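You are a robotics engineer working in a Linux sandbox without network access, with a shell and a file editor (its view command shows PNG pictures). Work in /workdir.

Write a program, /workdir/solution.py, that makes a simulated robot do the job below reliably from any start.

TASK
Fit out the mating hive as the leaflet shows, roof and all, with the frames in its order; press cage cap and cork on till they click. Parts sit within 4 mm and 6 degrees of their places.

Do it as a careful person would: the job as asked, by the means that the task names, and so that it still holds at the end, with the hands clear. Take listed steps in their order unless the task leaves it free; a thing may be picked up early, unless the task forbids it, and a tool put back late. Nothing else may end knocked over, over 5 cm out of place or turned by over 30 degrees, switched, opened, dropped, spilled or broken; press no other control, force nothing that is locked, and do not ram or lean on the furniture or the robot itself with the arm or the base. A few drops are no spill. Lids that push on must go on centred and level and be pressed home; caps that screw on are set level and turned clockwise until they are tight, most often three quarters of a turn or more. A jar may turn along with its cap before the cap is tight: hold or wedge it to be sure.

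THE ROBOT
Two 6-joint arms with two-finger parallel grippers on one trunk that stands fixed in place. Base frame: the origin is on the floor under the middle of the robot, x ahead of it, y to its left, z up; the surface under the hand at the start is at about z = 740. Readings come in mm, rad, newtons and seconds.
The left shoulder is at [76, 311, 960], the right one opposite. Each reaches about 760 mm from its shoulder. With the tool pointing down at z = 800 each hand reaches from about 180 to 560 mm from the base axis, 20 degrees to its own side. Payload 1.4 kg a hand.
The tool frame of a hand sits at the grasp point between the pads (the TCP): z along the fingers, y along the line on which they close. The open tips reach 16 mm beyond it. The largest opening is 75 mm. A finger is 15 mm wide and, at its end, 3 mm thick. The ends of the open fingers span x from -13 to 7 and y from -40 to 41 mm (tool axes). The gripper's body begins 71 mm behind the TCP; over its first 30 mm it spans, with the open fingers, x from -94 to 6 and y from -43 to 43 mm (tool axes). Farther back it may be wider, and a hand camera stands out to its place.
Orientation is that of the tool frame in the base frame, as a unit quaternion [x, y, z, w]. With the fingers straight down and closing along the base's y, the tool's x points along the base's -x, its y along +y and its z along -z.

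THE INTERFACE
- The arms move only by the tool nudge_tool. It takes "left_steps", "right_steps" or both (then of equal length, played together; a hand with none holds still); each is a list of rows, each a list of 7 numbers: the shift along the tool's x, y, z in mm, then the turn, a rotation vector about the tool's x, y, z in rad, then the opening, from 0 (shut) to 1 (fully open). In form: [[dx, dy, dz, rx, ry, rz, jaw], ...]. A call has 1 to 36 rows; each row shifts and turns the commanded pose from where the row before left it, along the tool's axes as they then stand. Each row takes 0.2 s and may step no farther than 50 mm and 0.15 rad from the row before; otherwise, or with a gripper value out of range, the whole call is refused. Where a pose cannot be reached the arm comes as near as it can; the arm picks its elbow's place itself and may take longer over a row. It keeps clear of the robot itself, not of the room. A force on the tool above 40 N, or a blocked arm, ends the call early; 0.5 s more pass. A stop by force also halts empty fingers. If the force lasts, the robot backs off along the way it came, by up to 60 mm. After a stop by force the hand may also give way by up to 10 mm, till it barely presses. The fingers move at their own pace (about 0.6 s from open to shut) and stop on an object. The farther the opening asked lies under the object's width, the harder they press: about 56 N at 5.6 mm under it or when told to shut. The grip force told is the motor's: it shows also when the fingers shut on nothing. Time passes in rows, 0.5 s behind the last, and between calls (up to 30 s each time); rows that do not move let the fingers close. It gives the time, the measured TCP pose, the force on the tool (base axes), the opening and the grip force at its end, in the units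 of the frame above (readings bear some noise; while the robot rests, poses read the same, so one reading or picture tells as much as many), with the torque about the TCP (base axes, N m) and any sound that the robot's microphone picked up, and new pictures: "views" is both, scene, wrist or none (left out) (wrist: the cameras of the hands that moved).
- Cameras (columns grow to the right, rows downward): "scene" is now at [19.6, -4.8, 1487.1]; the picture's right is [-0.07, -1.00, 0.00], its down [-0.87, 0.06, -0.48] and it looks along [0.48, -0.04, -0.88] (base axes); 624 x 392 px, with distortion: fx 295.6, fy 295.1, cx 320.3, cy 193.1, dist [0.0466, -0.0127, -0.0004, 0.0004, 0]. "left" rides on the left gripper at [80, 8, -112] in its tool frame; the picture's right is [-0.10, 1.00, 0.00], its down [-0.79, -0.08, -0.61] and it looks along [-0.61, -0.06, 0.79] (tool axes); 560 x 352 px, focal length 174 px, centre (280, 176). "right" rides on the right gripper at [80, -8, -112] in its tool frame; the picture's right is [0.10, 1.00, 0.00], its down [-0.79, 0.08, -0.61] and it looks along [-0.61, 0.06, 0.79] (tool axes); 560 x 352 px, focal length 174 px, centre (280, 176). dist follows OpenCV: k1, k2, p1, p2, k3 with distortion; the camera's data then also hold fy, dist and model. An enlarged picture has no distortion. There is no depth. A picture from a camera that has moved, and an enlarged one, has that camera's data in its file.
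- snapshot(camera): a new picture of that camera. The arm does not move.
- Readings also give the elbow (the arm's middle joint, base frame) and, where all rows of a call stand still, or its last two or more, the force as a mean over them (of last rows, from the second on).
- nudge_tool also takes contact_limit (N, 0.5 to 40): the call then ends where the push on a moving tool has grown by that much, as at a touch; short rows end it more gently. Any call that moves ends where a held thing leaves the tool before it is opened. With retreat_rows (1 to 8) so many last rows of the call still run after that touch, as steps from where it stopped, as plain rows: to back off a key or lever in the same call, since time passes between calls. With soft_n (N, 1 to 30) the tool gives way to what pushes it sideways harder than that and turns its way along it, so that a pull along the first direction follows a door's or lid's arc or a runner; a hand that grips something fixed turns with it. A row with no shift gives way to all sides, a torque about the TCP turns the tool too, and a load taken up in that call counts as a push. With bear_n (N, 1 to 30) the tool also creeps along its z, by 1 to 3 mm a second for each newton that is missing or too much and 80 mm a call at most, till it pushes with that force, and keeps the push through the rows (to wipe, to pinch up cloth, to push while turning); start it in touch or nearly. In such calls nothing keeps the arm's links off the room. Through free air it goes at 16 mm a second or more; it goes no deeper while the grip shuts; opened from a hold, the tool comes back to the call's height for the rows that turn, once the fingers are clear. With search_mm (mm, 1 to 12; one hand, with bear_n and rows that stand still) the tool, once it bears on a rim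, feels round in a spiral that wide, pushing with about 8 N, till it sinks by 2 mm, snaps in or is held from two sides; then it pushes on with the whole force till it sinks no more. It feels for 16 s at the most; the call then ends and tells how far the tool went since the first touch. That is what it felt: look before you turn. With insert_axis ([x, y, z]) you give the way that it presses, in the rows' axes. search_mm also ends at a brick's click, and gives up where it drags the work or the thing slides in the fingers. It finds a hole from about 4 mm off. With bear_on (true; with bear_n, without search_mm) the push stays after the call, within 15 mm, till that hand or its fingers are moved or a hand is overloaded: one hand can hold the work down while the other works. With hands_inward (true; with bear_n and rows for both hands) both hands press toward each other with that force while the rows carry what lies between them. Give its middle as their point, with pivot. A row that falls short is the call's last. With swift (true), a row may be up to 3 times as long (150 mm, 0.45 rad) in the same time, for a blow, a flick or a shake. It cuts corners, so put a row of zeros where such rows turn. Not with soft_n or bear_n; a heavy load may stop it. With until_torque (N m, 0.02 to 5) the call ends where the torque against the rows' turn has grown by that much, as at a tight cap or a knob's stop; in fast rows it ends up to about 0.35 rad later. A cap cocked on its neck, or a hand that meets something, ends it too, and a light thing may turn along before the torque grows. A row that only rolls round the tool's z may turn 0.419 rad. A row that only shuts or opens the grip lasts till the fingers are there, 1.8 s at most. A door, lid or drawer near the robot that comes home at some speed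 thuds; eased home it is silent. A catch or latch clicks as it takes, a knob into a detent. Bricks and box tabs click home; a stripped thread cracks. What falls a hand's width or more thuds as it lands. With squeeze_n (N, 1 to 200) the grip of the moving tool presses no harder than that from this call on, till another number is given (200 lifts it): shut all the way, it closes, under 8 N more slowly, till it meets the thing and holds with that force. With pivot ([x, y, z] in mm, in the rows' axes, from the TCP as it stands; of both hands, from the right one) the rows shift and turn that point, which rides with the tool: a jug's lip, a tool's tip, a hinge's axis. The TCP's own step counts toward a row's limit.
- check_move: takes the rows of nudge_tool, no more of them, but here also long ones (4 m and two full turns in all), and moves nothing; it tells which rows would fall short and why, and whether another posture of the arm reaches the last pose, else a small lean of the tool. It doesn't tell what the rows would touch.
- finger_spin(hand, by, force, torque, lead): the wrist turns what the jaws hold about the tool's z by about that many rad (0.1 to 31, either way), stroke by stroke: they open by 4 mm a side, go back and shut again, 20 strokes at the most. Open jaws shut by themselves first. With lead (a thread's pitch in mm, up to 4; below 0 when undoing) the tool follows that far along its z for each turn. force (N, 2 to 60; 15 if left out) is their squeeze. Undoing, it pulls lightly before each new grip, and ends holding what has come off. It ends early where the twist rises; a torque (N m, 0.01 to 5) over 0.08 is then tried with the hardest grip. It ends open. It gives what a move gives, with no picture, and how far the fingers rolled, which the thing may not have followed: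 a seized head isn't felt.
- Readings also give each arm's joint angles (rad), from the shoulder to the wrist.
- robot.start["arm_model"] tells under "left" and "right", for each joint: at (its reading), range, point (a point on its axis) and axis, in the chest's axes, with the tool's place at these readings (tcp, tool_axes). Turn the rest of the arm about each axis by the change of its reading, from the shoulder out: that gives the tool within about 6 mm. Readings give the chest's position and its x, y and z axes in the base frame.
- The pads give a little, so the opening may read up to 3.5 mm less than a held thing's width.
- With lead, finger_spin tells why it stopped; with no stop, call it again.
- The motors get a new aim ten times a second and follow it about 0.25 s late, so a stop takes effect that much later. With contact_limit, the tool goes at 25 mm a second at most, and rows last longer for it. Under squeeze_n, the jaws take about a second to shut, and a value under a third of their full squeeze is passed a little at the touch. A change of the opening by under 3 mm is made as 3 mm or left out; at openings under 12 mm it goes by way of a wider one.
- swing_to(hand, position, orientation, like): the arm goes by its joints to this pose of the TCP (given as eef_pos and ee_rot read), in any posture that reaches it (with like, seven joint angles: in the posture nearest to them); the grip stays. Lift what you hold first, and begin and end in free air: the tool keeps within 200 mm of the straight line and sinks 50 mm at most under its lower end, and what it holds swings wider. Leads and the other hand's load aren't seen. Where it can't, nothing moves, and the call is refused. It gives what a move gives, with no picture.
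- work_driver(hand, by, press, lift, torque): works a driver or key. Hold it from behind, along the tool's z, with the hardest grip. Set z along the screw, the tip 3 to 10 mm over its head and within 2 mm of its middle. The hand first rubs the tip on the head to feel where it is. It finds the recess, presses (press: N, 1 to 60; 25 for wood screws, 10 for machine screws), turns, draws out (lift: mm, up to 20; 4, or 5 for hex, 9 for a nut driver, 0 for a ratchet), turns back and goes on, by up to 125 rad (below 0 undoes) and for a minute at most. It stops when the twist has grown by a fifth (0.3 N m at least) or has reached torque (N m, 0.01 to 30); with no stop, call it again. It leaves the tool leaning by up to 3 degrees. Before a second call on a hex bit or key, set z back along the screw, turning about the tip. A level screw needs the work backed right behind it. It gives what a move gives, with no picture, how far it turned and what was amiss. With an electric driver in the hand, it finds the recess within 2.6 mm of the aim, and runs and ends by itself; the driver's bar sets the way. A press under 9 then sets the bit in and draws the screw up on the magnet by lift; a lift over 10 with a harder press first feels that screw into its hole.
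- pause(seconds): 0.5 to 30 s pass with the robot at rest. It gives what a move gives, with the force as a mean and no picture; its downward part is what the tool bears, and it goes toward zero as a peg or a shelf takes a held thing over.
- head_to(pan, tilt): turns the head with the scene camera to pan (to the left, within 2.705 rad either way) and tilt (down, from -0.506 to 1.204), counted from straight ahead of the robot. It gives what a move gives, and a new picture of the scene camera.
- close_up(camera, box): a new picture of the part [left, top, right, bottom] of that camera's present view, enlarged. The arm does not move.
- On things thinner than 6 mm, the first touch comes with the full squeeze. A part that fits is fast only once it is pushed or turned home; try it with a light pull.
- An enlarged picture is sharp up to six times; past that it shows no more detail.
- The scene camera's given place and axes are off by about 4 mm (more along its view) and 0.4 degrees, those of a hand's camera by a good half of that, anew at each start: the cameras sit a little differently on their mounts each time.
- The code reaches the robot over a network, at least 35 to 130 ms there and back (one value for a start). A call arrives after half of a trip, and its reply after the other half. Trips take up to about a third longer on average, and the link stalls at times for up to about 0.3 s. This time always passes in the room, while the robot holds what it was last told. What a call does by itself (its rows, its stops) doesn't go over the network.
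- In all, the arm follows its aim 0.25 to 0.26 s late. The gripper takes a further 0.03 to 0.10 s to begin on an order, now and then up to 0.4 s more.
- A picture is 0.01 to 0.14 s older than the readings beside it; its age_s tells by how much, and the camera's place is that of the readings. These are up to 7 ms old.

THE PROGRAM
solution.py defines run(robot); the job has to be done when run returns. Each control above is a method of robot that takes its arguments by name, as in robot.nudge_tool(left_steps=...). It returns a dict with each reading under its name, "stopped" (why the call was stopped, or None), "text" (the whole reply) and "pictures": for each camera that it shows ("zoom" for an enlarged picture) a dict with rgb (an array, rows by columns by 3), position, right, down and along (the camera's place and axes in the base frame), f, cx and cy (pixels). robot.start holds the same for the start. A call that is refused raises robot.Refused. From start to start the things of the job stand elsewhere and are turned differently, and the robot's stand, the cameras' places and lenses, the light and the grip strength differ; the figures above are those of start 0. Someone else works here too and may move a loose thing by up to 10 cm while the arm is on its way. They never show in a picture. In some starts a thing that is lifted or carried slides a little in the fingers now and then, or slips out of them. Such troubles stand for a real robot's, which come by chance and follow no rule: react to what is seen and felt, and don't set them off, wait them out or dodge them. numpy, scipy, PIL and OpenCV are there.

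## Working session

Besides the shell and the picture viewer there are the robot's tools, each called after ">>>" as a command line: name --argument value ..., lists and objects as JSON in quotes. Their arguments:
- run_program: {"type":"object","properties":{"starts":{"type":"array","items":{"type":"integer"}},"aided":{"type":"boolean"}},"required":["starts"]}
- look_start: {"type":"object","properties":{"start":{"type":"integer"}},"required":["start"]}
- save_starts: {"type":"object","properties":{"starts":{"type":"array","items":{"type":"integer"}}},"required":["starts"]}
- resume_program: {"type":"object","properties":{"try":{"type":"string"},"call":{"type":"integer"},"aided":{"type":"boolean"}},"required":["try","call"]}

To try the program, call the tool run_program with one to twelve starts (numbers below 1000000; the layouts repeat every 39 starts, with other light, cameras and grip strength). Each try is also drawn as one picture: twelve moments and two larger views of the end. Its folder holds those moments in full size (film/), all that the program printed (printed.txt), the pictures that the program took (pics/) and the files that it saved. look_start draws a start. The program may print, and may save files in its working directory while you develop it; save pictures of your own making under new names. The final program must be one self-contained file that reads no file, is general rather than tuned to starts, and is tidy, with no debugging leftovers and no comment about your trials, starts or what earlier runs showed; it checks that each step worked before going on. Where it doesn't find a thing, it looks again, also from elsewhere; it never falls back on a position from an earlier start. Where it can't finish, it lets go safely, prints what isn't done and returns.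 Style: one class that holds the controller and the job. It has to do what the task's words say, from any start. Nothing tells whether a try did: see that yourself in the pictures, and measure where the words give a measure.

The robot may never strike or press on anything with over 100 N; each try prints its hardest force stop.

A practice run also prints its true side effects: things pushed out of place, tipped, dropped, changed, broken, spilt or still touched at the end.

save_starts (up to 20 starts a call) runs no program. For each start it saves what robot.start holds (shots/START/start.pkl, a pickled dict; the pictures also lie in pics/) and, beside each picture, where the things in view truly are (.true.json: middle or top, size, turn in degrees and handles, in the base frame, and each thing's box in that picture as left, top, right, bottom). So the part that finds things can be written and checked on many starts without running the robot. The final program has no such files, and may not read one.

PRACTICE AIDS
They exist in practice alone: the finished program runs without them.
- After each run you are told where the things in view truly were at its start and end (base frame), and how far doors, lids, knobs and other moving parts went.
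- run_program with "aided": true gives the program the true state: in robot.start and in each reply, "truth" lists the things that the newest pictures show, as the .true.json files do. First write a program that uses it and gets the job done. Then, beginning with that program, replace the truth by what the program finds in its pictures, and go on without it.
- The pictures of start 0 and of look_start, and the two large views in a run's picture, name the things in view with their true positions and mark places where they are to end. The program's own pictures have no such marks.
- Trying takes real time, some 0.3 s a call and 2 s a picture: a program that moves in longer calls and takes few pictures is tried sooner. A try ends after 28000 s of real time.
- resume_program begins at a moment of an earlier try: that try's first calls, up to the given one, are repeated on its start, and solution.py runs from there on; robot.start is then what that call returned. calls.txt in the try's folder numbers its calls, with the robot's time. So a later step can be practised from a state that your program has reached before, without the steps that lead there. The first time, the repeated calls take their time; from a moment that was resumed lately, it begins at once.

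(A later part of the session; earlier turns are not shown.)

```bash
cd /workdir; ls; wc -l src/*; cat /tmp/m.txt | tail -60
```

```text
build.py
dev
pics
runs
shots
solution.py
src
start0
tools
view
    96 src/10_geometry.py
    91 src/20_arm.py
   194 src/30_shapes.py
    58 src/35_steps.py
   261 src/40_fit.py
   324 src/50_find.py
   339 src/60_plan.py
   302 src/62_slide.py
   149 src/68_control.py
   187 src/70_robot.py
   170 src/72_look.py
   120 src/73_survey.py
   179 src/75_handle.py
    41 src/77_slide.py
   231 src/78_job.py
    67 src/79_run.py
  2809 total
0 82s sim1031 looks109 stop(feede,l3) draw(landi,l60,-0) shove(landi,l60,-23) shove(guard,l40,18) drag(box) stop(cork,r2) stop(landi,l13) stop(landi,r5) lan:r4 shove(guard,l60,38) stop(guard,l10) stop(guard,r7) gua:r12 gua:r5 fou:l5 bro:l4 sec:l4 hon:l4 fee:l5 flo:r12 cro:r3 stop(cage,l16) cag:l4 cor:r8 cap:r5 roo:r6
1 133s sim423 looks47 stop(float,l4) drag(box) draw(landi,r120,0) drag(box) stop(cap,r9) stop(landi,r10) stop(landi,r5) lan:r9 drag(rack) stop(cap,r4) stop(cork,r4) drag(box) drag(box) FAIL(no hand can bring the guard to its place)
2 86s sim1030 looks107 stop(cork,r4) stop(float,l4) drag(box) shove(guard,l40,18) stop(guard,r7) stop(cap,r8) drag(box) stop(landi,l2) lan:l12 stop(guard,r7) gua:r5 gua:r2 fou:l12 bro:l13 sec:l11 hon:l12 fee:l14 flo:l8 cro:r2 stop(cage,l16) cag:l4 cor:r3 cap:r5 shove(roof,r100,17) roo:r10
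3 69s sim932 looks95 stop(float,r5) stop(cap,r4) drag(box) <lan33> stop(roof,r3) stop(landi,l5) lan:r3 stop(feede,l1) gua:l5 gua:r2 fou:l6 bro:l6 sec:l6 hon:l8 fee:l3 flo:r7 cro:r2 cag:l7 stop(cork,r3) cor:l6 cap:r5 roo:r3
4 340s sim1109 looks110 stop(feede,r2) stop(cap,r5) stop(cork,l2) draw(landi,l40,0) draw(guard,l40,-0) shove(guard,l20,-3) draw(guard,l40,0) draw(guard,l120,0) draw(guard,l40,0) drag(box) drag(box) lan:l10 draw(guard,l120,0) shove(guard,l120,69) stop(guard,l9) gua:l14 gua:r2 fou:l7 bro:l7 sec:l7 hon:l7 fee:r5 flo:l14 cro:r2 stop(cage,l7) cag:l7 cor:l10 cap:r7 roo:r12
5 344s sim1091 looks117 stop(feede,r1) drag(box) drag(box) stop(float,l3) draw(landi,l60,0) stop(landi,l9) stop(landi,l3) lan:l10 drag(rack) shove(guard,l80,-52) shove(guard,l100,-49) stop(guard,l8) gua:l14 gua:r2 fou:l16 bro:l13 sec:l12 hon:l11 fee:r4 flo:l9 stop(crown,r1) cro:r1 cag:l6 stop(cork,r4) cor:r3 cap:r5 draw(roof,r120,0) shove(roof,r80,18) roo:r10
6 210s sim1061 looks108 stop(float,l3) stop(feede,l4) drag(box) shove(guard,l40,-22) shove(guard,l20,-5) shove(guard,l20,3) shove(guard,l40,-20) shove(guard,l40,-18) stop(guard,l20) drag(box) draw(landi,l100,-0) shove(landi,l20,3) stop(landi,l17) lan:l19 gua:l13 gua:r3 fou:l7 bro:l7 sec:l7 hon:l7 fee:l11 flo:l9 cro:r6 cag:l8 cor:r3 cap:r11 draw(roof,r80,0) roo:r7
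7 165s sim1093 looks114 stop(float,l2) shove(landi,l80,21) stop(cage,l9) stop(cage,r2) shove(guard,l40,10) shove(guard,l20,3) draw(guard,l100,-0) shove(guard,l60,38) drag(box) drag(box) stop(landi,l12) lan:l20 stop(guard,l11) gua:l15 gua:r2 fou:l7 bro:l7 sec:l7 hon:l7 fee:l7 flo:l8 stop(crown,r2) cro:r2 cag:r7 stop(cork,r4) cor:r3 cap:r5 shove(roof,r60,9) roo:r10
8 100s sim1084 looks110 draw(landi,l80,-0) draw(landi,l40,-0) drag(box) stop(feede,l3) stop(landi,l11) lan:l13 stop(guard,l16) gua:l13 gua:r3 fou:l13 bro:r10 stop(secon,l2) sec:r5 stop(honey,l2) hon:r5 stop(feede,l4) fee:r6 shove(roof,r80,5) stop(float,r20) flo:r6 cro:r4 cag:l10 stop(cork,r4) cor:r3 cap:r6 roo:r15
9 49s sim904 looks92 <cor17> stop(float,l8) <cor17> drag(box) stop(cork,r6) drag(box) stop(feede,l3) stop(landi,l3) lan:l10 gua:l8 gua:l11 fou:l10 stop(brood,l2) bro:l4 sec:l5 hon:l5 fee:l5 flo:l3 cro:r1 cag:l4 cor:r3 cap:r7 roo:r3
10 41s sim1154 looks127 stop(cap,r3) stop(landi,r6) drag(box) stop(feede,l1) stop(landi,r4) lan:r10 stop(guard,l5) gua:l12 gua:r1 stop(found,l3) fou:l9 stop(brood,l3) bro:l10 stop(secon,l3) sec:r8 stop(honey,l3) hon:r4 fee:l10 stop(float,r15) flo:r3 stop(crown,r1) cro:r1 stop(cage,l4) cag:l7 stop(cork,r4) cor:r3 cap:r5 roo:r6
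11 51s sim290 looks29 <flo21> stop(landi,r4) <flo21> drag(box) stop(float,l8) drag(box) lan:r4 gua:l8 drag(rack) FAIL(no hand can bring the guard to its place)
12 76s sim924 looks98 stop(float,r4) stop(cap,r3) drag(box) stop(cork,r1) stop(cage,r12) drag(box) lan:l13 gua:l13 gua:r1 fou:l9 bro:l8 sec:l10 hon:l9 fee:l9 flo:r4 cro:r9 cag:r10 shove(roof,r100,1) draw(cork,r100,0) stop(cork,r8) cor:r3 cap:r5 roo:r4
13 77s sim940 looks98 stop(landi,l10) draw(guard,l120,-0) drag(box) stop(cork,l4) stop(landi,l9) lan:l12 stop(guard,l6) gua:l12 gua:r1 fou:l13 bro:l15 sec:l14 stop(honey,l3) hon:r5 fee:r8 flo:r6 stop(crown,r7) cro:r3 cag:l15 cor:l14 cap:r6 shove(roof,r120,21) roo:r6
14 32s sim975 looks100 stop(cork,r1) drag(box) stop(cage,r3) stop(landi,l15) lan:r4 gua:l14 gua:r1 stop(found,l2) fou:l12 bro:r14 stop(secon,l2) sec:r4 stop(honey,l2) hon:r4 fee:r9 flo:r7 stop(crown,r3) cro:r2 cag:r6 cor:r3 cap:r5 roo:r9
15 64s sim843 looks86 stop(feede,l1) stop(float,l3) draw(guard,l100,-0) shove(guard,l80,56) drag(box) lan:r10 stop(guard,l27) gua:l5 gua:r1 fou:l4 bro:l3 sec:l3 hon:l3 fee:l3 flo:l4 cro:r2 cag:l7 cor:r8 cap:r6 roo:r3
16 143s sim282 looks30 stop(float,l5) stop(feede,l3) drag(box) draw(cage,r20,-0) stop(cage,r27) stop(cap,r5) drag(box) drag(rack) drag(box) FAIL(no hand can bring the landing board to its place)
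17 90s sim890 looks91 draw(landi,l80,-0) drag(box) drag(box) stop(cork,r4) stop(landi,l12) lan:l11 gua:l12 gua:r1 fou:l7 bro:l7 sec:l7 hon:l7 stop(feede,r19) fee:r7 flo:r7 cro:r2 cag:l10 cor:r3 cap:r7 shove(roof,r100,-19) roo:r10
18 88s sim932 looks96 stop(float,r3) stop(cork,l1) draw(landi,l40,-0) drag(box) stop(cap,r4) stop(landi,l12) stop(landi,l4) lan:l10 gua:l12 gua:r2 fou:l7 bro:l7 sec:l7 hon:l7 fee:l7 flo:r5 cro:r7 cag:l6 cor:l8 cap:r6 shove(roof,r80,12) roo:r10
19 70s sim860 looks89 stop(float,l4) shove(guard,l60,-29) stop(cork,l2) shove(guard,l80,-51) drag(box) stop(landi,l7) lan:r10 <gua17> stop(cork,l1) gua:l5 gua:l5 fou:l6 bro:l4 sec:l3 hon:l3 fee:l4 flo:l3 cro:r6 cag:l3 cor:l3 cap:l6 roo:r6
20 52s sim856 looks92 stop(float,r3) shove(guard,l40,22) drag(box) stop(feede,l2) lan:l3 shove(guard,l20,2) stop(guard,l10) gua:l15 gua:l1 fou:l13 bro:l5 sec:l4 hon:l3 fee:l5 flo:r4 cro:r2 cag:l4 stop(cork,l12) cor:l4 cap:l7 roo:r3
21 103s sim1001 looks107 stop(float,l2) stop(cork,r2) shove(guard,l60,24) <gua24> stop(landi,l20) stop(landi,l2) stop(guard,l13) HIT(table -4 glide:1930<let_go:2348) <gua25> stop(cap,r3) drag(box) stop(landi,l4) lan:l12 gua:l22 gua:r2 fou:l8 bro:l8 sec:l7 hon:l7 fee:l8 flo:l8 cro:r2 cag:l7 cor:r4 cap:r6 shove(roof,r120,-17) roo:r10
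22 76s sim883 looks94 stop(float,l3) shove(guard,l60,-37) drag(box) stop(landi,l3) lan:l12 stop(guard,l24) stop(guard,l5) gua:l12 gua:l12 fou:l4 bro:l4 sec:l4 hon:l4 fee:l4 flo:l4 cro:r2 cag:l4 cor:r13 cap:r7 shove(roof,r80,12) roo:r7
23 59s sim936 looks96 stop(float,r4) shove(guard,l80,54) drag(box) stop(cap,r3) stop(landi,l2) lan:l4 <gua42> stop(cage,l4) stop(guard,l9) stop(guard,r8) gua:r12 gua:l6 fou:l4 bro:l3 sec:l5 hon:l4 fee:l5 flo:r8 cro:r13 cag:l4 cor:l5 cap:r5 roo:r10
24 25s sim899 looks91 stop(cap,l4) drag(box) stop(landi,l2) stop(landi,l6) stop(landi,r2) lan:r4 gua:l11 gua:r3 fou:l4 bro:l3 sec:l4 hon:l4 fee:l6 flo:r9 cro:r2 stop(cage,l14) cag:r4 cor:r12 cap:l5 roo:r8
25 35s sim945 looks96 stop(feede,l1) drag(box) stop(float,l2) stop(cap,r4) drag(box) stop(landi,l14) lan:r10 stop(guard,l11) HIT(table -3 glide:1930<let_go:2348) gua:l5 gua:r2 fou:l4 bro:l3 sec:l3 hon:l4 fee:l4 flo:l4 cro:r2 cag:l7 cor:r9 cap:r5 roo:r3
26 49s sim790 looks81 stop(float,r2) shove(guard,l60,-37) drag(box) stop(landi,r8) lan:r10 gua:l6 gua:r2 fou:l5 bro:l4 sec:l3 hon:l5 fee:l4 flo:r4 cro:r2 cag:l14 cor:l8 cap:r5 roo:r3
27 121s sim967 looks101 stop(cap,l3) draw(guard,l80,-0) shove(guard,l80,-43) shove(guard,l60,-38) drag(box) stop(float,l3) shove(landi,l40,-12) stop(landi,l13) lan:l15 shove(guard,l60,-11) shove(guard,l60,-37) stop(guard,l15) gua:l13 gua:r2 fou:l7 bro:l7 sec:l7 hon:l7 fee:l7 flo:l10 cro:r3 cag:l7 cor:r5 cap:l6 shove(roof,r100,-20) roo:r17
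28 130s sim990 looks102 stop(float,l2) stop(cap,r3) stop(cork,r2) draw(landi,l40,-0) draw(guard,l40,0) shove(guard,l40,-22) shove(guard,l40,-21) drag(box) <lan29> stop(cage,l5) lan:l13 shove(guard,l60,-34) gua:l16 gua:r4 fou:l7 bro:l7 sec:l6 hon:l5 fee:l5 flo:l6 stop(crown,r1) cro:r3 cag:l4 cor:r3 cap:r7 draw(roof,r120,-0) roo:r4
29 65s sim931 looks94 stop(float,r4) shove(landi,l40,-19) drag(box) shove(landi,l40,-23) <lan40> stop(roof,r9) stop(landi,r10) lan:r6 stop(guard,l5) gua:l4 gua:r11 fou:l5 bro:l4 sec:l4 hon:l4 fee:l5 flo:r5 stop(crown,r2) cro:r2 cag:l8 cor:r5 cap:r8 roo:r9
30 93s sim897 looks97 stop(cork,l2) draw(guard,l20,0) shove(guard,l40,13) shove(guard,l40,8) shove(guard,l100,33) drag(box) stop(landi,l7) lan:r2 stop(guard,l23) gua:l5 gua:r2 fou:l4 bro:l3 sec:l3 hon:l4 fee:l4 flo:l4 cro:r4 cag:l17 cor:l3 cap:l5 shove(roof,r120,-24) roo:r9
31 45s sim1038 looks106 stop(feede,l6) stop(float,r11) stop(cap,r3) stop(cork,r5) drag(box) stop(landi,l2) lan:l10 gua:l14 gua:r5 stop(found,l2) fou:l7 stop(brood,l2) bro:r6 stop(secon,l2) sec:r5 stop(honey,l2) hon:r4 fee:l4 flo:r3 cro:r4 cag:l4 cor:r3 cap:r5 roo:r2
32 36s sim905 looks94 stop(landi,l3) stop(cork,l1) drag(box) drag(box) stop(landi,l13) lan:r2 stop(guard,l5) gua:l5 gua:r1 fou:l13 bro:l12 sec:l12 stop(honey,l4) hon:l4 fee:l10 flo:r5 cro:r1 cag:l10 cor:l3 cap:r5 roo:r3
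33 52s sim964 looks97 stop(float,l8) drag(box) drag(box) stop(landi,l6) lan:r10 shove(guard,l80,46) <gua31> stop(cage,l3) stop(guard,l9) gua:l5 gua:r2 fou:l4 bro:l3 sec:l6 hon:l4 fee:l3 flo:l4 cro:r5 cag:l4 stop(cork,r8) cor:l5 cap:l13 roo:r3
34 71s sim1004 looks108 stop(float,r2) stop(cap,l4) shove(guard,l20,5) drag(box) stop(cork,r3) stop(cage,l13) stop(landi,l6) lan:l14 shove(guard,l60,24) stop(guard,l14) gua:l13 gua:r8 fou:l15 bro:l14 sec:l12 stop(honey,l2) hon:r4 fee:r12 flo:r3 cro:r2 cag:l5 cor:r3 cap:l6 roo:r6
35 27s sim830 looks86 stop(float,r3) drag(box) stop(landi,l2) lan:l4 stop(guard,l11) gua:l4 gua:l5 fou:l5 bro:l3 sec:l3 hon:l3 fee:l3 flo:l9 cro:r6 cag:l7 cor:l4 cap:r7 stop(roof,r10) roo:l3
36 102s sim203 looks20 stop(float,r2) stop(cork,r3) drag(box) draw(landi,r60,0) drag(box) drag(rack) FAIL(no hand can bring the landing board to its place)
37 70s sim928 looks96 stop(float,r2) shove(guard,l40,-24) stop(guard,l5) stop(cork,l2) stop(cap,l3) drag(box) drag(box) stop(landi,l8) lan:r3 gua:l4 gua:r1 fou:l4 bro:l3 sec:l3 hon:l4 fee:l4 flo:r7 cro:r2 cag:l4 cor:l3 cap:l5 roo:r3
38 81s sim935 looks99 stop(cork,r2) draw(landi,l120,0) shove(guard,l60,27) drag(box) stop(float,r3) stop(cage,r5) draw(landi,l40,0) stop(landi,l18) HIT(feeder -1 glide:1930<pinch:2311) lan:l12 stop(guard,l5) gua:l12 gua:r1 fou:l8 bro:l8 sec:l9 hon:l11 fee:l11 flo:r3 cro:r3 cag:r7 cor:r3 cap:r10 roo:r12
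```

```bash
cd /workdir; cat src/60_plan.py
```

```text
# ---------------------------------------------------------------- clearances

ROBOT = body("robot", pose())


def gaps(balls, bodies, far=40.0):
    """Distance from each ball to the nearest body, up to a limit."""
    flat = np.array(balls.reshape(-1, 4).T, np.float32, order="C")
    points, radii, least = flat[:3], flat[3], np.full(flat.shape[1], far, np.float32)
    for thing in bodies:
        form, corners = thing.shape, np.float32(corners_of(thing))[..., None]
        near = np.flatnonzero(np.maximum(corners.min(0) - points, points - corners.max(0)).max(0) < least + radii)
        if len(near):
            local = np.float32(thing.at[:3, :3].T @ (points[:, near] - thing.at[:3, 3:]))
            offsets = np.abs(local[:, None] - np.float32(form.middles.T[..., None]))
            offsets[0, form.round] = np.hypot(offsets[0, form.round], offsets[1, form.round])
            offsets[1, form.round] = 0
            outside = offsets - np.float32(form.halves.T[..., None])
            distance = np.sqrt((np.maximum(outside, 0) ** 2).sum(0)) + np.minimum(outside.max(0), 0)
            least[near] = np.minimum(least[near], distance.min(0) - radii[near])
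    return least.reshape(balls.shape[:-1])


def over_table(balls):
    return (balls[..., 2] - balls[..., 3] - TABLE).min(-1)


def off_table(points, ground):
    """How far points reach beyond the lines that bound the table's top."""
    return (points[..., :2] @ ground[:, :2].T + ground[:, 2]).max((-1, -2))


def off_robot(balls):
    """How far the balls stay from where the robot's guard against itself begins."""
    return gaps(np.concatenate([balls[..., :3], balls[..., 3:].clip(20)], -1), [ROBOT]).min(-1)


@cache
def filling(kind):
    """Balls that fill a thing's outline."""
    form = SHAPES[kind]
    counts = np.ceil(2 * form.half / np.clip(form.half.max() / 3.5, 12, 30)).astype(int)
    cell = form.half / counts
    middles = np.array(list(product(*[np.linspace(-h, h, n) for h, n in zip(form.half - cell, counts)]))) + form.middle
    balls = np.c_[middles, np.full(len(middles), 0.8 * np.linalg.norm(cell))]
    return balls[gaps(balls, [body(kind, pose())]) < 0]


# ---------------------------------------------------------------- grasps

def all_round(middle, width, cost):
    return [(middle, np.array([np.cos(a), np.sin(a), 0]), width, cost) for a in np.arange(6) * np.pi / 6]


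# Where the fingers may pinch a thing: the middle, the line of closing, the width, and how poor a hold it is.
FRAME_PINCHES = [((0, 0, 87), X, 19, 0), ((0, 22, 87), X, 19, 1.5), ((0, 67, 89), Z, 10, 5), ((0, 54, 50), X, 19, 6)]
PINCHES = {
    "box": ([((x, 0, 120), X, 14.4, 0) for x in (-111.8, 111.8)]
            + [((x, y, 110), Y, 14.5, 1) for x in (-80, -10, 75) for y in (-72.7, 72.7)]),
    "rack": [((x, 68.5, 89), Y, 11, abs(x) / 60) for x in (-117, -80, -40, 0, 40, 80, 117)],
    "guard": ([((0, -17, 47), X, 12, 0), ((0, -21, 52), X, 12, 0.5)]
              + [((side * x, -2, z), Y, 4, 0.5) for x, z in ((22, 46), (31, 38), (32, 48)) for side in (1, -1)]),
    "landing board": [((0, -30, 19), X, 14, 0), ((0, -30, 19), Y, 14, 0.3)],
    "foundation frame": FRAME_PINCHES, "brood frame": FRAME_PINCHES, "honey frame": FRAME_PINCHES,
    "feeder": [((0, 0, 84), X, 46, 0), ((21.25, 0, 82), X, 3.5, 0.5), ((21.25, -20, 82), X, 3.5, 1.5),
               ((21.25, 20, 82), X, 3.5, 1.5), ((0, 66, 89), Z, 10, 4)],
    "float": all_round((0, 0, 78), 11.4, 0) + all_round((0, 0, 40), 11.4, 1),
    "crown board": [((x, 0, 18), Y, 11, abs(x) / 20) for x in (-25, 0, 25)],
    "cage": ([((0, 0, 62), X, 18, 0), ((0, 13, 62), X, 18, 1), ((0, 0, 62), Y, 40, 0.5), ((0, 10, 40), X, 12, 1),
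              ((0, 0, 30), Y, 34, 1)] + all_round((0, 0, 69), 11.4, 1)),
    "cap": [((0, 0, 8), X, 19, 0), ((0, 0, 6), Z, 12, 1)],
    "cork": [((0, 0, 18), X, 35.6, 0), ((0, 0, 12), Z, 24, 1)],
    "roof": [((0, 0, 57), Y, 17, 0), ((14, 0, 57), Y, 17, 2)]}
PAD = np.array([(x, 0, z, 0) for x in np.arange(-5, 6, 2) for z in np.arange(-5, 16, 2)], float)
SPARE_OPENINGS = np.array([9, 15, 26])
BACKING = pose(np.outer([0, 14, 32, 55], -Z))
HANDS = list(SIDE)
CAMERA_SIGHT = np.array([-0.58, 0, 0.81])
CARE = {"cork": 3, "cage": 1.5, "cap": 1.5}  # how much more a good view counts where these are fitted
DETOUR = 6  # the cost of setting a thing down on its way


@cache
def grasps_of(kind):
    """Tool poses in a thing's own axes that pinch it well; those that its symmetry makes alike share a row."""
    options = []
    for middle, axis, width, cost in PINCHES[kind]:
        for angle, flip, shallow in product(np.arange(30) * 12 * DEG, (1, -1), (1, 6, 10, 13)):
            along = carry(spin(axis, angle), X if axis[2] else Z)
            options.append((frame_of(middle - shallow * along, flip * axis, along), width, cost))
    tools, widths, costs = (np.array(column) for column in zip(*options))
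    itself = [body(kind, pose())]
    own = gaps(carry_balls(tools[:, None] @ BACKING, hand_balls("left", widths[:, None] + 8)), itself, 4.0).min((1, 2))
    pads = PAD + np.multiply.outer(widths[:, None] / 2 - 1.2, [0, 1, 0, 0])
    area = 4 * (gaps(carry_balls(tools, pads), itself, 1.0) < 0).sum(1)
    keep = (own > 2) & (area >= 36)
    tools = likenesses(kind) @ tools[keep, None]
    return Record(tools=tools.reshape(-1, 4, 4), alike=tools.shape[1], care=CARE.get(kind, 0), widths=np.repeat(widths[keep], tools.shape[1]),
                  costs=np.repeat(costs[keep] + (4 - own[keep]) / 2 + 130 / area[keep], tools.shape[1]))


def shun(options, tool):
    """Makes the grasps or strokes dearer that resemble one which has failed."""
    offsets = inverse(tool) @ options.tools
    near = np.exp(-(turn_of(offsets) ** 2).sum(1) / 0.3 ** 2 - (offsets[:, :3, 3] ** 2).sum(1) / 15 ** 2)
    options.costs = options.costs + 3 * np.repeat(near.reshape(-1, options.alike).max(1), options.alike)


def strain(room):
    """The cost of coming close to a joint's limit."""
    return np.where(room > 0.05, 2 * ((0.3 - room).clip(0) / 0.2) ** 2 + ((0.12 - room).clip(0) / 0.03) ** 2, np.inf)


def crowding(margin):
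    """The cost of coming close to another thing."""
    return np.where(margin > 1, ((8 - margin).clip(0) / 4) ** 2 + (3.5 - margin).clip(0) ** 2, np.inf)


def awkwardness(tools):
    """The cost of fingers that lean, and of a camera that looks at them from low down."""
    return 1 + tools[..., 2, 2] + 7 * (0.6 + tools[..., 2, :3] @ CAMERA_SIGHT).clip(0)


def rough_costs(grasps, ways):
    """For each way (poses of a thing, from its rest outward), hand and grasp: a cost that heeds only reach and table."""
    costs, heights = np.full((len(ways), 2, len(grasps.tools)), np.inf), {}
    for row, way in zip(costs, ways):
        level = way[0, 2].round(3).tobytes()
        if level not in heights:
            heights[level] = over_table(carry_balls(way[0] @ grasps.tools, hand_balls("left", grasps.widths + 9)))
        above = np.flatnonzero(heights[level] > 0.5)
        for side, hand in enumerate(HANDS):
            some = above[solve(hand, way[0] @ grasps.tools[above])[1] > 0.05]
            tools = np.array([way[0] @ grasps.tools[some] @ BACKING[-1], *(way[[0, -1], None] @ grasps.tools[some])])
            row[side, some] = strain(solve(hand, tools)[1].min(0)) + grasps.costs[some] + awkwardness(tools[1])
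    return costs


def exact_costs(tools, widths, way, hand, obstacles, doubt):
    """What nearness to other things adds to the cost of some grasps, and the best opening for each; the way may be off by doubt."""
    empty, laden = way[0] @ tools[:, None] @ BACKING, way @ tools[:, None]
    q, room = solve(hand, np.concatenate([empty, laden], 1))
    links = arm_balls(hand, q)[..., 4:, :]

    def hands(poses, spare):
        return carry_balls(poses, hand_balls(hand, widths[:, None] + spare))

    def clearance(balls):
        return gaps(balls, obstacles, 13.0 + doubt).min((1, 2)) - doubt

    margins = np.array([np.minimum(clearance(hands(empty, spare)), spare / 2) for spare in SPARE_OPENINGS])
    margin = np.minimum(margins.max(0), np.minimum(clearance(hands(laden, 0)), clearance(links) - 4))
    balls = np.concatenate([hands(np.concatenate([empty, laden], 1), 9), links], 2)
    own = off_robot(balls).min(1)
    allowed = (own > 3) & (room.min(1) > 0.05) & (over_table(balls[:, :, 2 * len(FINGER):]).min(1) > 6)
    spare = SPARE_OPENINGS[(margins + 0.02 * SPARE_OPENINGS[:, None]).argmax(0)]
    return np.where(allowed, crowding(margin) + ((40 - own).clip(0) / 10) ** 2, np.inf), widths + spare


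def refine(costs, openings, merits, grasps, way, obstacles, doubt=0):
    """Makes the most promising rough costs (by hand and grasp) of a way exact; those then have an opening."""
    for side, hand in enumerate(HANDS):
        if not openings[side].any():
            some = np.flatnonzero(np.isfinite(costs[side]))
            balls = carry_balls(way[0] @ grasps.tools[some], hand_balls(hand, grasps.widths[some] + 9))
            costs[side, some[(gaps(balls, obstacles, 2.0).min(1) < 1) | (off_robot(balls) < 3)]] = np.inf
    merits = np.where(openings > 0, np.inf, costs + merits)
    sides, best = np.unravel_index(np.argsort(merits, axis=None)[:min(30, np.isfinite(merits).sum())], merits.shape)
    for side in set(sides):
        some = best[sides == side]
        extra, openings[side, some] = exact_costs(grasps.tools[some], grasps.widths[some], way, HANDS[side], obstacles, doubt)
        costs[side, some] += extra


def best_hold(grasps, way, obstacles, priors=0.0):
    """The hand and grasp that suit a way best, given what each costs beforehand; None if none will do."""
    costs = rough_costs(grasps, [way])[0] + priors
    openings = np.zeros_like(costs)
    while np.isfinite(costs).any():
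        side, index = np.unravel_index(costs.argmin(), costs.shape)
        if openings[side, index]:
            return Record(hand=HANDS[side], tool=grasps.tools[index], width=grasps.widths[index], leave=way, join=way,
                          openings=[openings[side, index]] * 2, cost=costs[side, index])
        refine(costs, openings, 0, grasps, way, obstacles)
    return None


def choose_moves(grasps, start, goals, stops, obstacles, ground):
    """The best chain of moves that takes a thing from a way to one of the goals, if need be by some stops.

    Each move tells the hand, the grasp, the ways that it leaves and joins, and the opening at both.
    """
    def first_costs(some):
        risks = ((off_table(np.array([way[:1, :3, 3] for way in some]), ground) + 130).clip(0) / 50) ** 2
        return rough_costs(grasps, some).reshape(len(some), -1, grasps.alike) + risks[:, None, None]

    ways, count = [start, *goals], len(grasps.tools)
    ends, costs = np.arange(1, len(ways)), first_costs(ways)
    if len(goals) == 1:
        costs[1] += np.tile(grasps.care * awkwardness(goals[0][0] @ grasps.tools), 2).reshape(costs[1].shape)
    openings, moves, least = np.zeros_like(costs), None, np.inf

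    def best_chain(length):
        layers = [np.array([0])] + [np.arange(ends[-1] + 1, len(ways))] * (length - 1) + [ends]
        least, reached, holding = costs.min(2), [np.zeros(1)], []
        for here, there in zip(layers, layers[1:]):
            holding.append((reached[-1][:, None] + least[here]).min(0))
            reached.append((holding[-1] + least[there]).min(1))
        row, chain = ends[reached[-1].argmin()], []
        for layer, held, before in zip(layers[-2::-1], holding[::-1], reached[-2::-1]):
            hold = (held + least[row]).argmin()
            chain.insert(0, (layer[(before + least[layer, hold]).argmin()], row, hold))
            row = chain[0][0]
        return reached[-1].min(), chain

    def move(source, target, hold):
        options = [hold * grasps.alike + costs[row, hold].argmin() for row in (source, target)]
        first, second = (grasps.tools[option % count] for option in options)
        return Record(hand=HANDS[options[0] // count], tool=first, width=grasps.widths[options[0] % count],
                      leave=ways[source], join=ways[target] @ second @ inverse(first),
                      openings=[openings[row].ravel()[option] for row, option in zip((source, target), options)],
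                      cost=costs[[source, target], hold].min(1).sum())

    for length in (1, 2, 3) if goals else ():
        if moves and least < costs[0].min() + costs[ends].min() + (DETOUR + 2.5) * (length - 1):
            break
        if length == 2:
            more = stops() if np.isfinite(costs[0]).any() and np.isfinite(costs[1:]).any() else []
            if not more:
                break
            ways, costs = ways + more, np.r_[costs, first_costs(more)]
            openings = np.r_[openings, np.zeros_like(costs[-len(more):])]
        for _ in range(120):
            total, chain = best_chain(length)
            if total + DETOUR * (length - 1) >= least:
                break
            unsure = [(row, other) for *rows, hold in chain for row, other in (rows, rows[::-1])
                      if not openings[row, hold, costs[row, hold].argmin()]]
            if not unsure:
                moves, least = [move(*link) for link in chain], total + DETOUR * (length - 1)
            for row, other in unsure:
                merits = np.repeat(costs[other].min(1), grasps.alike).reshape(2, count)
                refine(costs[row].reshape(2, count), openings[row].reshape(2, count), merits, grasps, ways[row], obstacles,
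                       4 * (row > ends[-1]))
    return moves


def price(moves):
    return sum(move.cost + DETOUR for move in moves) - DETOUR if moves else np.inf


def lifting_cost(thing, obstacles):
    hold = best_hold(grasps_of(thing.kind), lifting_way(thing.kind, thing.at, obstacles), obstacles)
    return hold.cost if hold else np.inf


def roomiest(tool, hand, opening, obstacles):
    """A pose just beside a grasp, to which the open fingers have the most room on their way."""
    shifts = np.array(list(product(range(-6, 7, 2), range(-3, 4), [0])))
    balls = carry_balls((tool @ pose(shifts))[:, None] @ pose(np.outer(range(0, 33, 4), -Z)), hand_balls(hand, opening))
    margins = np.minimum(gaps(balls, obstacles, 7.0).min((1, 2)), over_table(balls).min(1) + 3)
    return tool @ pose(shifts[np.argmax(margins - 0.3 * np.linalg.norm(shifts, axis=1))])


def lifting_way(kind, at, obstacles):
    """Poses straight up from a thing's rest till it is clear of what stands around it."""
    heights = np.arange(30, 160, 14)
    clear = gaps(carry_balls(pose(np.outer(heights, Z)) @ at, filling(kind)), obstacles).min(1) > 5
    return pose(np.outer(np.linspace(0, heights[clear.argmax()], 4), Z)) @ at


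def free_stops(kind, rest, obstacles, kept_clear, ground):
    """Ways to set a thing down in one of its rests where the table is free."""
    spots = np.array(list(product(np.arange(230, 700, 20), np.arange(-660, 661, 20), [0])))
    turned = spin(Z, np.arange(0, full_turn(kind, rest), 30 * DEG)) @ rest
    balls = carry_balls(pose(spots)[:, None] @ turned, filling(kind))
    room = np.minimum(gaps(balls, obstacles, 60.0).min(-1), gaps(balls, kept_clear, 60.0).min(-1) + 12)
    reach = np.min([np.abs(np.linalg.norm((spots - shoulder(hand))[:, :2], axis=1) - 400) for hand in HANDS], axis=0)
    merit = np.where((off_table(balls, ground) < -20) & (room > 15), room - (reach[:, None] - 80).clip(0) / 4, -np.inf)
    stops = []
    while np.isfinite(merit).any() and len(stops) < 200:
        best = merit.max(1).argmax()
        stops += [pose(np.outer([0, 12, 30], Z) + spots[best]) @ at for at in turned[np.isfinite(merit[best])]]
        merit[np.linalg.norm(spots - spots[best], axis=1) < 70] = -np.inf
    return stops


# ---------------------------------------------------------------- paths through free air

def span(hand, first, second):
    """A measure (mm) of the way between two postures."""
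    levers = np.array([480, 480, 400, 330, 300, 260])
    return np.linalg.norm((first - second) * levers, axis=-1)


def find_path(hand, start, end, clearance, dice):
    """Postures from start to end whose straight joins keep clear; clearance gives the margin of postures."""
    def clear(firsts, seconds):
        counts = (span(hand, firsts, seconds) / 18).astype(int) + 2
        join = np.repeat(np.arange(len(counts)), counts)
        shares = np.concatenate([np.linspace(0, 1, count) for count in counts])[:, None]
        postures = firsts[join] + shares * (seconds - firsts)[join]
        needed = np.minimum(*(margin + wanted / 140 * span(hand, postures, q) - 1.5 for margin, q in zip(at_ends, (start, end))))
        return np.bincount(join, clearance(postures) < needed.clip(max=wanted)) == 0

    def grow(tree):
        """Adds branches, mostly upward ones, to a list of paths."""
        stems = [tree[k] for k in dice.integers(len(tree), size=100)]
        tips = np.array([stem[-1] for stem in stems])
        tools, wander = forward(hand, tips), dice.uniform(0, 1, (100, 1)) ** 2
        turned = pose(turn=0.45 * wander * dice.normal(size=(100, 3))) @ tools
        turned[:, :3, 3] = tools[:, :3, 3] + 80 * wander * dice.normal(size=(100, 3)) + np.outer(dice.uniform(0, 180, 100), Z)
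        postures, room = solve(hand, turned)
        postures[room < 0.06] = tips[room < 0.06] + 0.15 * dice.normal(size=((room < 0.06).sum(), 6))
        good = (solve(hand, forward(hand, postures))[1] > 0.06) & clear(tips, postures)
        tree += [np.r_[stems[k], postures[[k]]] for k in np.flatnonzero(good)]

    def length(path):
        return span(hand, path[:-1], path[1:]).sum() + 40 * len(path)

    def shortened(path):
        skip = np.flatnonzero(clear(np.tile(path[0], (len(path) - 1, 1)), path[1:])).max(initial=0) + 1
        return np.r_[path[:1], shortened(path[skip:])] if skip < len(path) - 1 else path[[0, -1]]

    at_ends, outs, ins = clearance(np.array([start, end])), [start[None]], [end[None]]
    for wanted in (28, 28, 28, 28, 14, 14, 14, 7, 7, 7, 7, 3, 3, 3):
        firsts, seconds = (np.array([path[-1] for path in tree]) for tree in (outs, ins))
        joins = span(hand, firsts[:, None], seconds)
        totals = np.add.outer(*([length(path) for path in tree] for tree in (outs, ins))) + joins
        some = np.r_[np.argsort(totals, axis=None)[:30], np.argsort(joins, axis=None)[:20], dice.permutation(joins.size)[:25]]
        for batch in np.array_split(sorted(set(some), key=totals.item), len(some) // 15 + 1):
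            first, second = np.unravel_index(batch, totals.shape)
            for k in np.flatnonzero(clear(firsts[first], seconds[second]))[:1]:
                return shortened(np.r_[outs[first[k]], ins[second[k]][::-1]])
        grow(outs)
        grow(ins)
    return None
```

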